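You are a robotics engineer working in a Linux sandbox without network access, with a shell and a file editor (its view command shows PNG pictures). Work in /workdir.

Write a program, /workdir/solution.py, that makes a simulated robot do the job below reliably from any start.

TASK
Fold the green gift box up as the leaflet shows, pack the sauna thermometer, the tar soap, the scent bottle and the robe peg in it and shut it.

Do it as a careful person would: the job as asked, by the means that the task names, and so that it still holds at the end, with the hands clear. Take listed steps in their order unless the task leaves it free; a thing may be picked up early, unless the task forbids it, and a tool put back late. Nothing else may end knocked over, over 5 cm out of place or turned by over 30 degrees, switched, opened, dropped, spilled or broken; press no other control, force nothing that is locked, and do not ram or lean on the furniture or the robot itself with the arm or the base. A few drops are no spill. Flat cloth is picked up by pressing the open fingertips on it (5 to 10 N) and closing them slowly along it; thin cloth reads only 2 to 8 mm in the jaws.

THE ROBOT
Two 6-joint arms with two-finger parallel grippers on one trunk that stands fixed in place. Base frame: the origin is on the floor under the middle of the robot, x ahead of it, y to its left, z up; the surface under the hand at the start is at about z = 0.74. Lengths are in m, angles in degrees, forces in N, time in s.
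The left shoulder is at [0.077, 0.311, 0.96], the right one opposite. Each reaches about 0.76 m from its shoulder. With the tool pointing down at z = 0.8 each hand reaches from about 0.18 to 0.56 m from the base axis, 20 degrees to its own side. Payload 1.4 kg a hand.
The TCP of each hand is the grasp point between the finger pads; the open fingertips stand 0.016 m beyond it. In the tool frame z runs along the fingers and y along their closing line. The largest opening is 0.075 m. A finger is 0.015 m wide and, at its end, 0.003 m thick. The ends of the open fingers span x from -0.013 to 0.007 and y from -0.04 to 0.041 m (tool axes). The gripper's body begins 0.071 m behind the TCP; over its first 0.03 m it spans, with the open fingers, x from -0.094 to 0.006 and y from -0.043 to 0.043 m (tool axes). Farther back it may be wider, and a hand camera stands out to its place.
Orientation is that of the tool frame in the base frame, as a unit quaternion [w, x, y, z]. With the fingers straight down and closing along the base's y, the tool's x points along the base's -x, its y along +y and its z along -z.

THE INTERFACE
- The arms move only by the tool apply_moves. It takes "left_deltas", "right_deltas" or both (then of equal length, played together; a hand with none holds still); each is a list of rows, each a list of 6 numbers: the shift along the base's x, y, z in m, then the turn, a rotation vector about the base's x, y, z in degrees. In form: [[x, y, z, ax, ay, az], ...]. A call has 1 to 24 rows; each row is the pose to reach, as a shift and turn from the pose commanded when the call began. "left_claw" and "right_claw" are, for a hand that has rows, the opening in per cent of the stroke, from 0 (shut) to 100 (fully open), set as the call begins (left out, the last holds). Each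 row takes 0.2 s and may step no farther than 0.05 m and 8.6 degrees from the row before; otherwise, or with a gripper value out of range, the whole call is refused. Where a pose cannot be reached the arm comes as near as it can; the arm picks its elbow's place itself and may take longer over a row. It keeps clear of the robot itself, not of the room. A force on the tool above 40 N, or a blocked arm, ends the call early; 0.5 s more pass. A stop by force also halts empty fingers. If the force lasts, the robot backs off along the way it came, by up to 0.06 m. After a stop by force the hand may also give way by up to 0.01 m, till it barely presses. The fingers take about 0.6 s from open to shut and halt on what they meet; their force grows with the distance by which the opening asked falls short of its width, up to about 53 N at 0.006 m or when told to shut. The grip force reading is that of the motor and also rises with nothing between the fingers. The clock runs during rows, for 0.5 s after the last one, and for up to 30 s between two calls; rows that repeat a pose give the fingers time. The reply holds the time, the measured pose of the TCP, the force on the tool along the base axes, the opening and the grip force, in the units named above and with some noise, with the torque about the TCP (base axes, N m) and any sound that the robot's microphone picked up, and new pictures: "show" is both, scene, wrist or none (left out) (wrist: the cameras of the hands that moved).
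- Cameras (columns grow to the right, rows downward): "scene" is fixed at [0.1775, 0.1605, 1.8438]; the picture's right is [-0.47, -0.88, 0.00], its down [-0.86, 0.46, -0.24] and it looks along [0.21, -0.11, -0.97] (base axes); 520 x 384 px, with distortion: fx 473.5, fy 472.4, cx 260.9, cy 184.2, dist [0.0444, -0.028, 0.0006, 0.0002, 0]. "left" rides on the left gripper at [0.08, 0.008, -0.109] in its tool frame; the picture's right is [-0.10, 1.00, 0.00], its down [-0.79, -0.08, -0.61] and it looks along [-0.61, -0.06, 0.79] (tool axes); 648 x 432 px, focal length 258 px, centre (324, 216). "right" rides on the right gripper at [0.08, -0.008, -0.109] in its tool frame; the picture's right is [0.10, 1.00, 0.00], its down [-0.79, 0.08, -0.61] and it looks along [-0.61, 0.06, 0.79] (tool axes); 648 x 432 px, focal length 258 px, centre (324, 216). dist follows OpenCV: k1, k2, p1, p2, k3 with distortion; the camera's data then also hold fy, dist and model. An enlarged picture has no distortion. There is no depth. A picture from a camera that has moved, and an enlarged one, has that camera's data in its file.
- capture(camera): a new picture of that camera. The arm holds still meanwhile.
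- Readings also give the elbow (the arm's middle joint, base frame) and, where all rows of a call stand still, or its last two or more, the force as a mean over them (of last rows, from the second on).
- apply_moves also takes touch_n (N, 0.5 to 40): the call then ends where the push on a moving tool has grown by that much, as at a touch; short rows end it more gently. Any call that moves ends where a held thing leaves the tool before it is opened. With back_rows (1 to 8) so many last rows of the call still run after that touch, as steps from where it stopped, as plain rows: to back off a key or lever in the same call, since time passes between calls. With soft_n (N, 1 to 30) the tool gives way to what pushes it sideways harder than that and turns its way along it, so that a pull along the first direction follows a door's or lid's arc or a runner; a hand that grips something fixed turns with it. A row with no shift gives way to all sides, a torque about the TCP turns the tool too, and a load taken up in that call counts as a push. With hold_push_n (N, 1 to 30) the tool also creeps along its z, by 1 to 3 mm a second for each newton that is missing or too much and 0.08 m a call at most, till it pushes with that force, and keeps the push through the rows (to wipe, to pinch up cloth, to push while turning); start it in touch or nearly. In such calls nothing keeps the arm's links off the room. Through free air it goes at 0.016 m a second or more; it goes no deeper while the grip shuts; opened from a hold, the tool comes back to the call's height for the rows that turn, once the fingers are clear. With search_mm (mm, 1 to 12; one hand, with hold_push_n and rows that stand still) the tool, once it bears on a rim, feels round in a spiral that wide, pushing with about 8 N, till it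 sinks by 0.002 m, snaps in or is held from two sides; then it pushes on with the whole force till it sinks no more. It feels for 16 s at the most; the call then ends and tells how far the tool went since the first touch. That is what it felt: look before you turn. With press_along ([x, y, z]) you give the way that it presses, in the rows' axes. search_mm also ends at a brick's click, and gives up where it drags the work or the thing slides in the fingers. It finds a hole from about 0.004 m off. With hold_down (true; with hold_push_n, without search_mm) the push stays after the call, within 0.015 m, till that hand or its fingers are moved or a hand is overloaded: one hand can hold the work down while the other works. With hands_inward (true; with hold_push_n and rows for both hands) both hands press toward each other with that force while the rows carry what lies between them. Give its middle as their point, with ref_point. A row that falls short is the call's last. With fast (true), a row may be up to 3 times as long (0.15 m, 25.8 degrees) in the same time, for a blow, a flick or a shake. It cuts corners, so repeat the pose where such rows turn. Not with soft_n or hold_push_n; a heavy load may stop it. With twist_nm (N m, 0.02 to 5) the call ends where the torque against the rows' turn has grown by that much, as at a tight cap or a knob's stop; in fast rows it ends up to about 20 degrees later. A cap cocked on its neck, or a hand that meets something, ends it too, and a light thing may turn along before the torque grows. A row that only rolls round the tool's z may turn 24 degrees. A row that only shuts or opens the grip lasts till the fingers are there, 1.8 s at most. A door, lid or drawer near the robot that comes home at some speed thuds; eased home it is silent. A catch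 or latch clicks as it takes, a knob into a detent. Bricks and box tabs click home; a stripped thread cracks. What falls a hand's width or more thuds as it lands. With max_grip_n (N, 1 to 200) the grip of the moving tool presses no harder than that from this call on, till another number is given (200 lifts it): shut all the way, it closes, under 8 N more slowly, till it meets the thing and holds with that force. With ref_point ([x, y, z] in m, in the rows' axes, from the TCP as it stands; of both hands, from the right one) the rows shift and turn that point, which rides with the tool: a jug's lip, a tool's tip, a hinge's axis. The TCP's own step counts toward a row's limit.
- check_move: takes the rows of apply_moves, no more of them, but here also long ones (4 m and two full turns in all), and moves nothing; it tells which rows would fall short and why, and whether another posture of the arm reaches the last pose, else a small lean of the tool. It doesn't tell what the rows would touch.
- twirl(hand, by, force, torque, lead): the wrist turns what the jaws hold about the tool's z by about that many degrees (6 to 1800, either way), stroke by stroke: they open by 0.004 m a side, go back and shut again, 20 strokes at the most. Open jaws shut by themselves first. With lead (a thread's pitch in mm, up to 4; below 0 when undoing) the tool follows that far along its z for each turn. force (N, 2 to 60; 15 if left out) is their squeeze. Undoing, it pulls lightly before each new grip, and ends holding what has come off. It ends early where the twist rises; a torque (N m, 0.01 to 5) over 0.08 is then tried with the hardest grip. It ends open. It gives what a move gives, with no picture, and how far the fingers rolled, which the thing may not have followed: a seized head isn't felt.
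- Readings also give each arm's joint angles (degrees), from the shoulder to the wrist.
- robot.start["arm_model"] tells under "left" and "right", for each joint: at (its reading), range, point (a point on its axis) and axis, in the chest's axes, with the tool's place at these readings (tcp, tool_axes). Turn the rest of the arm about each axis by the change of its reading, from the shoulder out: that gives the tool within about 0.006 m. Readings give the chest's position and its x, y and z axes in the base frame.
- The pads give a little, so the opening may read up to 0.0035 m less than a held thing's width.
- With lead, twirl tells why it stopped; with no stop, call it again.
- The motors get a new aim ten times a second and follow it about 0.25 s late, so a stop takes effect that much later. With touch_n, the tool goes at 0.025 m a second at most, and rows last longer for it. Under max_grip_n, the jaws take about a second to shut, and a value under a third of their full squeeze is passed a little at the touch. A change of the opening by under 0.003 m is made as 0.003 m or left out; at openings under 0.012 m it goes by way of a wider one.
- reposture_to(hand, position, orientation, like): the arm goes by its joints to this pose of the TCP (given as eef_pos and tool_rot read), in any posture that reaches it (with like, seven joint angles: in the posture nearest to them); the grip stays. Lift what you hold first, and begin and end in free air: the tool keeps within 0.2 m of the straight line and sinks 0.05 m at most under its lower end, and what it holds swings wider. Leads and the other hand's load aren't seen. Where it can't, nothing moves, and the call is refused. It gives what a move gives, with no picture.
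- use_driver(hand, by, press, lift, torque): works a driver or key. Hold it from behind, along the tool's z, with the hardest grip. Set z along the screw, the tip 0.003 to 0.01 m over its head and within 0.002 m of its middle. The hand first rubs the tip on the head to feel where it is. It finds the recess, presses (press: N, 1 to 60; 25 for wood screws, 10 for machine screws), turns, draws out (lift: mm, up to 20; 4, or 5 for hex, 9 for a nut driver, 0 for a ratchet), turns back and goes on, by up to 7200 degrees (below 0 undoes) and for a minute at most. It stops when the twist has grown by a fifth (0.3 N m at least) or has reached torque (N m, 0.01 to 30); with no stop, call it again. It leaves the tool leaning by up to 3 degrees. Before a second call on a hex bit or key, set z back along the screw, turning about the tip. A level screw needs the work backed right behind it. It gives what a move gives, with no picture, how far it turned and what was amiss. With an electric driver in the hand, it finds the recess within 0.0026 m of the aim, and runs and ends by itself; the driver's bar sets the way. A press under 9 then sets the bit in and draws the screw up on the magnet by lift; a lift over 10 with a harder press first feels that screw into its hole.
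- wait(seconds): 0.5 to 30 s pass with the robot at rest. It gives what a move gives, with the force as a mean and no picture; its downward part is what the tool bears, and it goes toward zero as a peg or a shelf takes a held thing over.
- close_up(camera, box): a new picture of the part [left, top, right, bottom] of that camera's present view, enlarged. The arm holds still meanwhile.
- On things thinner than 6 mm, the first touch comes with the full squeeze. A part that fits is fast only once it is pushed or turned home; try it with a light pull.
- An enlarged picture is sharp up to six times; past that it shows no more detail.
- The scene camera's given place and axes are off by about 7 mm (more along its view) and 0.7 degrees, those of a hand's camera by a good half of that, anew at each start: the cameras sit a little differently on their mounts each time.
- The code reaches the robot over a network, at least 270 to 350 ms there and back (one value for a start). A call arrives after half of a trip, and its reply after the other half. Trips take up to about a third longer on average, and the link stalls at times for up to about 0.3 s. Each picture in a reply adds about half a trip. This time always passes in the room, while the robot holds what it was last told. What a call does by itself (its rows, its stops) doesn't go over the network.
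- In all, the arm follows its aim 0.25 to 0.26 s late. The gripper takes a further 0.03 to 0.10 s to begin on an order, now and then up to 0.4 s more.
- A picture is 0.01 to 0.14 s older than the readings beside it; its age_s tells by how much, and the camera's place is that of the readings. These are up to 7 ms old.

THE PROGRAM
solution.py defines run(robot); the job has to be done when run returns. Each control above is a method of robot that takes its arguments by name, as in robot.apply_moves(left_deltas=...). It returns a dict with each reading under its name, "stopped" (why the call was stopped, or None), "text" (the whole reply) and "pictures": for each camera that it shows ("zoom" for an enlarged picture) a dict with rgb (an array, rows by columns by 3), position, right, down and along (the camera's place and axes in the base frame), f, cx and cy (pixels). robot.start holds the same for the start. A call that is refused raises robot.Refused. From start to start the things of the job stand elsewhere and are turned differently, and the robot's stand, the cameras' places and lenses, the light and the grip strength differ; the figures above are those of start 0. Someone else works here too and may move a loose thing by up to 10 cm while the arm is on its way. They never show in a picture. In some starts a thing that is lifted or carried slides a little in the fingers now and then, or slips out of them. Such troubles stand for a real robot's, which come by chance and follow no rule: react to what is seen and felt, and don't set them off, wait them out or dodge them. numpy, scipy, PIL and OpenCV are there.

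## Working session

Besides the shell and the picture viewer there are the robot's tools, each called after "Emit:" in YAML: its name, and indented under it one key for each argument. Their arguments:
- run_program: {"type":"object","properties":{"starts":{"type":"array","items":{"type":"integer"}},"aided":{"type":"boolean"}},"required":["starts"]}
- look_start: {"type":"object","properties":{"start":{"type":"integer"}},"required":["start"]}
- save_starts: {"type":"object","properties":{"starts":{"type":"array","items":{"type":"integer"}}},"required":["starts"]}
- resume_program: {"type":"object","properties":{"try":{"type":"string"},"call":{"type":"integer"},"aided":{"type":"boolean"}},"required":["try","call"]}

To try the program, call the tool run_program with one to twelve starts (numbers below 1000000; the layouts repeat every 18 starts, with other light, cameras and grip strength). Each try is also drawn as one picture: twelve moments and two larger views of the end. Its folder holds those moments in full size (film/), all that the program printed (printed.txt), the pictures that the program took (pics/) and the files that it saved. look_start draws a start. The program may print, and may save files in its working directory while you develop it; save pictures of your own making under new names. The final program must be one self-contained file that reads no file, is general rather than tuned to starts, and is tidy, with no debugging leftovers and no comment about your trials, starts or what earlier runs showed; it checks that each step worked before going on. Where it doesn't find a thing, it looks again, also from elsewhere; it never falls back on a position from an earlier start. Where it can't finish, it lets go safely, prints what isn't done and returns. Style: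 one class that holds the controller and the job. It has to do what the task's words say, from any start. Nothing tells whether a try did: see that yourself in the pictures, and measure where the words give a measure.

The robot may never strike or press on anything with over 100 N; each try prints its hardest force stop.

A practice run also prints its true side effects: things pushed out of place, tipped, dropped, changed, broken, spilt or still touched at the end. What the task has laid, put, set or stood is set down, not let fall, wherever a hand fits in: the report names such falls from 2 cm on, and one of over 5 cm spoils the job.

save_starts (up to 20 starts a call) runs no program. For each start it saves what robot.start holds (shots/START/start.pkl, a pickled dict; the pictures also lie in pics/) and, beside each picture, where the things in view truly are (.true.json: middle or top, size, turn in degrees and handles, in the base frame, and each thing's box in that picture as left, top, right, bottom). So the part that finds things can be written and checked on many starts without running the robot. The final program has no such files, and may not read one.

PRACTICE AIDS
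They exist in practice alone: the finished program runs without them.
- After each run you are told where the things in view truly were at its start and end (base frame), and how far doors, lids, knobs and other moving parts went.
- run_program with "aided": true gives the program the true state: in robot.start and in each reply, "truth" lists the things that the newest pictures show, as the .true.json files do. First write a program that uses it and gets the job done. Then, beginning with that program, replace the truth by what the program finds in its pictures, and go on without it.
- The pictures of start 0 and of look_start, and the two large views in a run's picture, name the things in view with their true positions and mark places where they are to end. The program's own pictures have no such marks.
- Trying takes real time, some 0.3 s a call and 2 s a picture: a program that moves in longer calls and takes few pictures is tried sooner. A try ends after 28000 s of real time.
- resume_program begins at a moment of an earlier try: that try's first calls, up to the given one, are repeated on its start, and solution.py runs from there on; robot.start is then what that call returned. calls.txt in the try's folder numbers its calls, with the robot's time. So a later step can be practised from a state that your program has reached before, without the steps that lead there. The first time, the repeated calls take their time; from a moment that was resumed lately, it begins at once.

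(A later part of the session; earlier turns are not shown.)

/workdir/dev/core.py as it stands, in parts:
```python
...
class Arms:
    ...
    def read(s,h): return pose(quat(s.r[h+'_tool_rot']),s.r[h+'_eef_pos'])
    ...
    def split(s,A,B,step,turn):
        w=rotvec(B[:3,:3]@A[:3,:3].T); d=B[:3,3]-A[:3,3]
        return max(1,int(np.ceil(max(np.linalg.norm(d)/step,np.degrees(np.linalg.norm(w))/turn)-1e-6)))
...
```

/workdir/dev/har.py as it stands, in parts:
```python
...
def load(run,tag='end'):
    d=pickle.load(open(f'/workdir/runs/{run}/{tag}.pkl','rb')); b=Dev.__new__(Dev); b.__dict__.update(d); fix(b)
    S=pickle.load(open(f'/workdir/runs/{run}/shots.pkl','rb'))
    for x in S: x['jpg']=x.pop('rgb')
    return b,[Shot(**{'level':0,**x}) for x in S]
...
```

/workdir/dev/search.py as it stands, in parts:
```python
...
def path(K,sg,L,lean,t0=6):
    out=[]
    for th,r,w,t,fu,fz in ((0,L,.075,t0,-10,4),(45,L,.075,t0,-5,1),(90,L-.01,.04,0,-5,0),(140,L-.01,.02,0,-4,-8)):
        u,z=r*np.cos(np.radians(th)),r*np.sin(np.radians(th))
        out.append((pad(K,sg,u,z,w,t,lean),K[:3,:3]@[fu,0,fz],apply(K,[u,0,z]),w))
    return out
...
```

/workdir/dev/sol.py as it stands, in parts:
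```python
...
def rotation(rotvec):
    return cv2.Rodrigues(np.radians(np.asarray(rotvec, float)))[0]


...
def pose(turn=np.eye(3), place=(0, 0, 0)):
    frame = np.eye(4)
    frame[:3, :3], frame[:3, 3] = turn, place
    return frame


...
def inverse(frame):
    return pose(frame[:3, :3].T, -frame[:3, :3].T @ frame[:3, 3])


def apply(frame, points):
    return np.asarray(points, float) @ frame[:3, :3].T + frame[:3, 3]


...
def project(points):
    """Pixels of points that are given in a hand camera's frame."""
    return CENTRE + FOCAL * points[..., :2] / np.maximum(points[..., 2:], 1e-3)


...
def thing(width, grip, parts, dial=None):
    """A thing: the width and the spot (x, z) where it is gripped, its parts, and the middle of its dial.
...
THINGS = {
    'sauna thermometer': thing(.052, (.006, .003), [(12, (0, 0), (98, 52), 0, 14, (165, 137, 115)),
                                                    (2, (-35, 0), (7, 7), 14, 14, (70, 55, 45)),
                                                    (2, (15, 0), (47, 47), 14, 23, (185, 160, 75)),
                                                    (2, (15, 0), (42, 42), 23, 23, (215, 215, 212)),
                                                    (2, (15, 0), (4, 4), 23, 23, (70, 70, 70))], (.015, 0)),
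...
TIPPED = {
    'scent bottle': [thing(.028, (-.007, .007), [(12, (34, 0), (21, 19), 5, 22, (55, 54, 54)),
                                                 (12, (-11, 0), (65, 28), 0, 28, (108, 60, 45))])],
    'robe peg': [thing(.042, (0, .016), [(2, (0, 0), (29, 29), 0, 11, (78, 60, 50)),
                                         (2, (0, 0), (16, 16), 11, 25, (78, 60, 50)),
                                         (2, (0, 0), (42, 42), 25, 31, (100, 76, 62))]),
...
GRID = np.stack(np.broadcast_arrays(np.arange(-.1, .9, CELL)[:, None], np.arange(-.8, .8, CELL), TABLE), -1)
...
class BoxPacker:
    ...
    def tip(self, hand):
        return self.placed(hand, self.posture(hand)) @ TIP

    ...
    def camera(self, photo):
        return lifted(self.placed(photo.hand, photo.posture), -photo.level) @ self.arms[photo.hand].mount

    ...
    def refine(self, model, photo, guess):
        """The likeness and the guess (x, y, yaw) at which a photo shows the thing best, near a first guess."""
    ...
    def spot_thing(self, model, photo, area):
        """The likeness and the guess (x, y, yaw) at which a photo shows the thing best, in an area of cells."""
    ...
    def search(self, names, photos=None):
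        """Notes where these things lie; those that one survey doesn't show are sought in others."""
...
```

```bash
cd /workdir && cat > /tmp/q.py <<'E'
import sys,glob; sys.path.insert(0,'/workdir/dev')
from har import *
name='robe peg'
D=[]
runs=[r.split('/')[3] for p in ('150','148','145','144','130') for r in sorted(glob.glob(f'/workdir/runs/{p}_*/shots.pkl'))]
for run in runs:
    b,S=load(run)
    n=0
    for x in S:
        if 'look_at' not in x.where or 'search' in x.where: continue
        tr=getattr(x,'truth',None)
        P=x.tip[:3,3]
        D.append((run,x.n,tr[name]['tilt'] if tr and name in tr else None))
    log=open(f'/workdir/runs/{run}/log.txt').read()
import re
out=[]
for run in runs:
    log=open(f'/workdir/runs/{run}/log.txt').read()
    ns={int(m[1]):m[2] for m in re.finditer(r'^\[(\d+) \d+s\] thing be peg 1 (.*)',log,re.M)}
    b,S=load(run)
    k=0
    for x in S:
        if x.n in ns and 'look_at' in x.where and 'search' not in x.where:
            tr=getattr(x,'truth',None); tilt=tr[name]['tilt'] if tr and name in tr else 0
            if run.startswith('150') and x.n>100: continue
            out.append((run,x.n,tilt,ns[x.n]))
pickle.dump(out,open('/tmp/peglist.pkl','wb')); print(len(out), sum(o[2]>20 for o in out))
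print(np.percentile([float(o[3].split()[0]) for o in out if o[2]<20],[0,10,50,90,100]))
b,S=load('150_start421'); ims=[]
for x in S:
    if x.n in (81,83,96):
        area=np.linalg.norm(GRID-[.57,-.27,.74],axis=2)<.05
        s,g=b.spot_thing(THINGS[name],x,area)
        u,v=project(apply(inverse(b.camera(x)),[*g[:2],.755])); im=np.clip(x.rgb,0,255).astype(np.uint8)
        ims.append(cv2.resize(cv2.getRectSubPix(im,(100,100),(float(u),float(v))),None,fx=4,fy=4,interpolation=cv2.INTER_CUBIC))
cv2.imwrite('/tmp/a.png',np.hstack(ims)[...,::-1])
E
time python3 /tmp/q.py; nproc
```

```text
313 80
[0.4  0.76 0.83 0.89 0.93]
2
real	0m2.464s
user	0m2.011s
sys	0m0.590s
```

View /tmp/a.png

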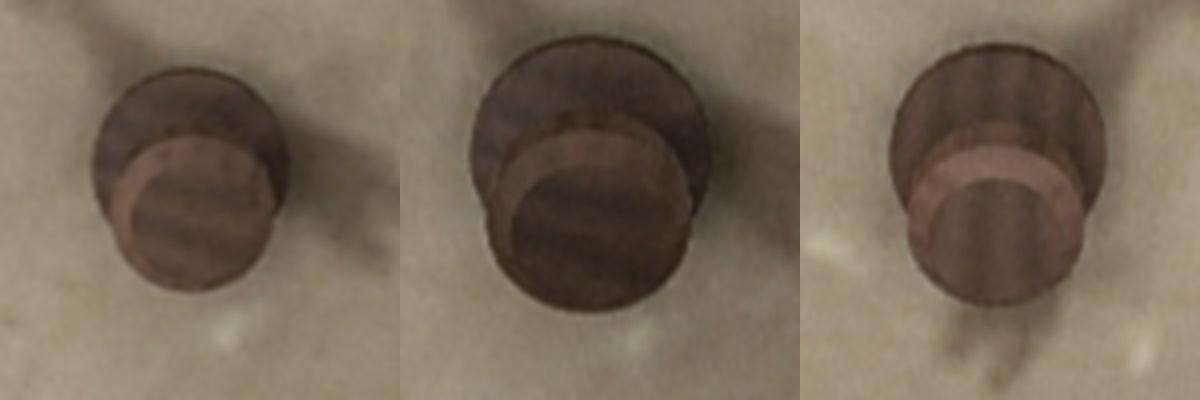

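```bash
cd /workdir && cat > /tmp/q2.py <<'E'
import sys,glob; sys.path.insert(0,'/workdir/dev')
from har import *
name='robe peg'
out=pickle.load(open('/tmp/peglist.pkl','rb'))
up=[o for o in out if o[2]<20 and 'LIE' not in o[3] and float(o[3].split()[0])>.68 or o[0].startswith('150')]
tp=[o for o in out if o[2]>=20 and float(o[3].split()[0])>.68]
rng=np.random.default_rng(0)
sel=[o for o in up if o[0].startswith('150')]+[up[i] for i in rng.choice(len(up),60,replace=False)]+tp[::2]
D=[];cache_={}
for run in sorted({o[0] for o in sel}):
    b,S=load(run)
    for x in S:
        for o in sel:
            if o[0]==run and o[1]==x.n:
                area=np.linalg.norm(GRID[...,:2]-x.tip[:2,3],axis=2)<.05
                r=[b.spot_thing(m,x,area) for m in [THINGS[name]]+TIPPED[name]]
                if max(s for s,g in r)>.68: D.append((b,x,o[2],r,run))
                break
pickle.dump(D,open('/tmp/pegD.pkl','wb'))
for lab,f in (('upright',lambda t:t<20),('side',lambda t:20<=t<150),('over',lambda t:t>=150)):
    s=np.array([[q[0] for q in d[3]] for d in D if f(d[2])]); print(lab,len(s),s.mean(0).round(3),'margin up-vs-tipped',np.percentile(s[:,0]-s[:,1:].max(1)+.03,[0,10,25,50,75,90,100]).round(3))
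E
time python3 /tmp/q2.py
```

```text
upright 60 [0.828 0.759 0.774] margin up-vs-tipped [-0.018  0.019  0.043  0.059  0.084  0.139  0.184]/tmp/q2.py:21: RuntimeWarning: Mean of empty slice.
  s=np.array([[q[0] for q in d[3]] for d in D if f(d[2])]); print(lab,len(s),s.mean(0).round(3),'margin up-vs-tipped',np.percentile(s[:,0]-s[:,1:].max(1)+.03,[0,10,25,50,75,90,100]).round(3))
numpy/_core/_methods.py:144: RuntimeWarning: invalid value encountered in scalar divide
  ret = ret.dtype.type(ret / rcount)
Traceback (most recent call last):
  File "/tmp/q2.py", line 21, in <module>
    s=np.array([[q[0] for q in d[3]] for d in D if f(d[2])]); print(lab,len(s),s.mean(0).round(3),'margin up-vs-tipped',np.percentile(s[:,0]-s[:,1:].max(1)+.03,[0,10,25,50,75,90,100]).round(3))
                                                                                                                                      ~^^^^^
IndexError: too many indices for array: array is 1-dimensional, but 2 were indexed

real	1m26.493s
user	1m25.562s
sys	0m1.525s
```

```bash
cd /workdir && cat > /tmp/q3.py <<'E'
import sys,glob,re; sys.path.insert(0,'/workdir/dev')
from har import *
from collections import Counter
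out=pickle.load(open('/tmp/peglist.pkl','rb'))
print(Counter((o[0],round(o[2])) for o in out if o[2]>=20))
c=Counter()
for f in sorted(glob.glob('/workdir/runs/1[2-4]*/log.txt')):
    for m in re.finditer(r'^\[(\d+) \d+s\] thing be peg 1 (.*)',open(f).read(),re.M):
        t=re.search(r'tilt (\d+)',m[2])
        if 'LIE' in m[2] or t and int(t[1])>20: c[f.split('/')[3],t and int(t[1]),m[2][-4:] if 'LIE' in m[2] else '']+=1
print(c)
E
python3 /tmp/q3.py
```

```text
Counter({('130_start324', 102): 16, ('130_start325', 180): 16, ('130_start331', 102): 16, ('130_start332', 180): 16, ('130_start326', 159): 6, ('130_start326', 161): 6, ('130_start326', 157): 3, ('130_start326', 156): 1})
Counter({('130_start332', 180, ''): 15, ('130_start325', 180, ''): 12, ('130_start326', 159, ''): 6, ('130_start326', 161, ''): 6, ('132_start340', 102, 'LIE2'): 4, ('132_start342', 102, 'LIE2'): 4, ('130_start326', 157, ''): 3, ('130_start326', 156, ''): 1, ('130_start331', 102, ''): 1, ('132_start339', None, 'LIE2'): 1})
```

```bash
cd /workdir && cat > /tmp/q4.py <<'E'
import sys,glob; sys.path.insert(0,'/workdir/dev')
from har import *
name='robe peg'
D=[d for d in pickle.load(open('/tmp/pegD.pkl','rb')) if d[2]<20]
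for run in ('130_start324','130_start331','130_start325','130_start332','132_start340','132_start342'):
    b,S=load(run); k=0
    for x in S:
        if 'look_at' not in x.where or 'search' in x.where or name not in x.truth: continue
        t=x.truth[name]; P=b.W@b.flip@pose(rotation(Z*t['yaw']),t['centre'])@b.flip
        if t['tilt']<20 or np.linalg.norm((x.tip-P)[:2,3])>.09 or k>=4: continue
        k+=1
        area=np.linalg.norm(GRID[...,:2]-P[:2,3],axis=2)<.02
        r=[b.spot_thing(m,x,area) for m in [THINGS[name]]+TIPPED[name]]
        print(run,x.n,t['tilt'],[round(float(q[0]),2) for q in r]); D.append((b,x,t['tilt'],r,run))
pickle.dump(D,open('/tmp/pegD2.pkl','wb'))
E
time python3 /tmp/q4.py
cat > /tmp/q5.py <<'E'
import sys,glob; sys.path.insert(0,'/workdir/dev')
from har import *
D=pickle.load(open('/tmp/pegD2.pkl','rb'))
def ev(parts,lab):
    m=thing(.028,(0,.016),parts); R=[]
    for b,x,t,r,run in D:
        s,g=b.refine(m,x,r[0][1]); R.append((t,s,s-max(r[1][0],r[2][0])+.03,np.linalg.norm(g-r[0][1])*1000,run.startswith('150')))
    R=np.array(R); u=R[R[:,0]<20]; t=R[R[:,0]>=20]
    print(lab,'up',u[:,1].mean().round(3),'margin',np.percentile(u[:,2],[0,5,25,50]).round(3),'421',u[u[:,4]>0,2].min().round(3),'| tipped margin',np.percentile(t[:,2],[50,75,90,100]).round(3),'shift',u[:,3].mean().round(2),flush=True)
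def P(base=42,bh=7,kn=29,k0=19,k1=29,top=None,c0=(78,60,50),c1=(100,76,62),c2=(85,66,55),ch=26):
    p=[(2,(0,0),(base,base),0,bh,c0),(2,(0,0),(16,16),bh,k0,c0),(2,(0,0),(kn,kn),k0,ch if top else k1,c1)]
    return p+[(2,(0,0),(top,top),k1,k1,c2)]*bool(top)
ev(P(),'now')
ev(P(top=24),'bevel')
ev(P(top=24,k1=31,ch=28),'bevel31')
ev(P(k1=31),'k31')
ev(P(kn=31),'kn31')
ev(P(base=44),'b44')
ev(P(base=40),'b40')
ev(P(bh=5),'bh5')
ev(P(c1=(85,66,55)),'dark')
ev(P(c0=(90,70,58)),'lightbase')
E
time python3 /tmp/q5.py
```

```text
130_start324 641 102 [0.56, 0.59, 0.85]
130_start324 659 102 [0.56, 0.6, 0.85]
130_start324 686 102 [0.56, 0.59, 0.83]
130_start324 707 102 [0.57, 0.59, 0.85]
130_start331 592 102 [0.63, 0.62, 0.78]
130_start331 610 102 [0.61, 0.64, 0.78]
130_start331 637 102 [0.62, 0.62, 0.79]
130_start331 658 102 [0.61, 0.61, 0.79]
130_start325 775 180 [0.71, 0.83, 0.71]
130_start325 777 180 [0.7, 0.84, 0.77]
130_start325 788 180 [0.72, 0.83, 0.72]
130_start325 793 180 [0.68, 0.83, 0.71]
130_start332 638 180 [0.71, 0.87, 0.76]
130_start332 643 180 [0.77, 0.87, 0.71]
130_start332 645 180 [0.68, 0.87, 0.76]
130_start332 672 180 [0.78, 0.86, 0.7]
132_start340 606 102 [0.81, 0.7, 0.86]
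132_start340 611 102 [0.61, 0.57, 0.83]
132_start340 613 102 [0.61, 0.54, 0.83]
132_start340 625 102 [0.46, 0.39, 0.83]
132_start342 612 102 [0.63, 0.65, 0.78]
132_start342 617 102 [0.62, 0.62, 0.8]
132_start342 619 102 [0.61, 0.59, 0.82]
132_start342 630 102 [0.51, 0.47, 0.85]
now up 0.829 margin [-0.019 -0.003  0.044  0.063] 421 -0.019 | tipped margin [-0.145 -0.118 -0.075 -0.015] shift 0.08
bevel up 0.82 margin [-0.038 -0.01   0.039  0.061] 421 -0.038 | tipped margin [-0.131 -0.101 -0.084 -0.023] shift 0.95
bevel31 up 0.84 margin [-0.009  0.029  0.063  0.077] 421 -0.009 | tipped margin [-0.117 -0.089 -0.071 -0.007] shift 0.35
k31 up 0.836 margin [-0.007  0.011  0.051  0.068] 421 -0.007 | tipped margin [-0.135 -0.11  -0.07  -0.011] shift 0.6
kn31 up 0.855 margin [0.01  0.035 0.071 0.087] 421 0.01 | tipped margin [-0.142 -0.108 -0.06  -0.008] shift 0.55
b44 up 0.827 margin [-0.019  0.009  0.04   0.062] 421 -0.019 | tipped margin [-0.126 -0.068 -0.025 -0.01 ] shift 0.55
b40 up 0.808 margin [-0.044 -0.03   0.024  0.045] 421 -0.044 | tipped margin [-0.178 -0.14  -0.125 -0.022] shift 0.58
bh5 up 0.829 margin [-0.019 -0.001  0.045  0.063] 421 -0.019 | tipped margin [-0.146 -0.123 -0.087 -0.012] shift 0.11
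dark up 0.819 margin [-0.037 -0.004  0.038  0.057] 421 -0.037 | tipped margin [-0.118 -0.092 -0.073 -0.003] shift 0.15
lightbase up 0.818 margin [-0.025 -0.002  0.044  0.061] 421 -0.025 | tipped margin [-0.132 -0.091 -0.045 -0.015] shift 0.19
real	0m25.512s
user	0m24.375s
sys	0m1.363s

real	0m38.348s
user	0m37.631s
sys	0m0.879s
```

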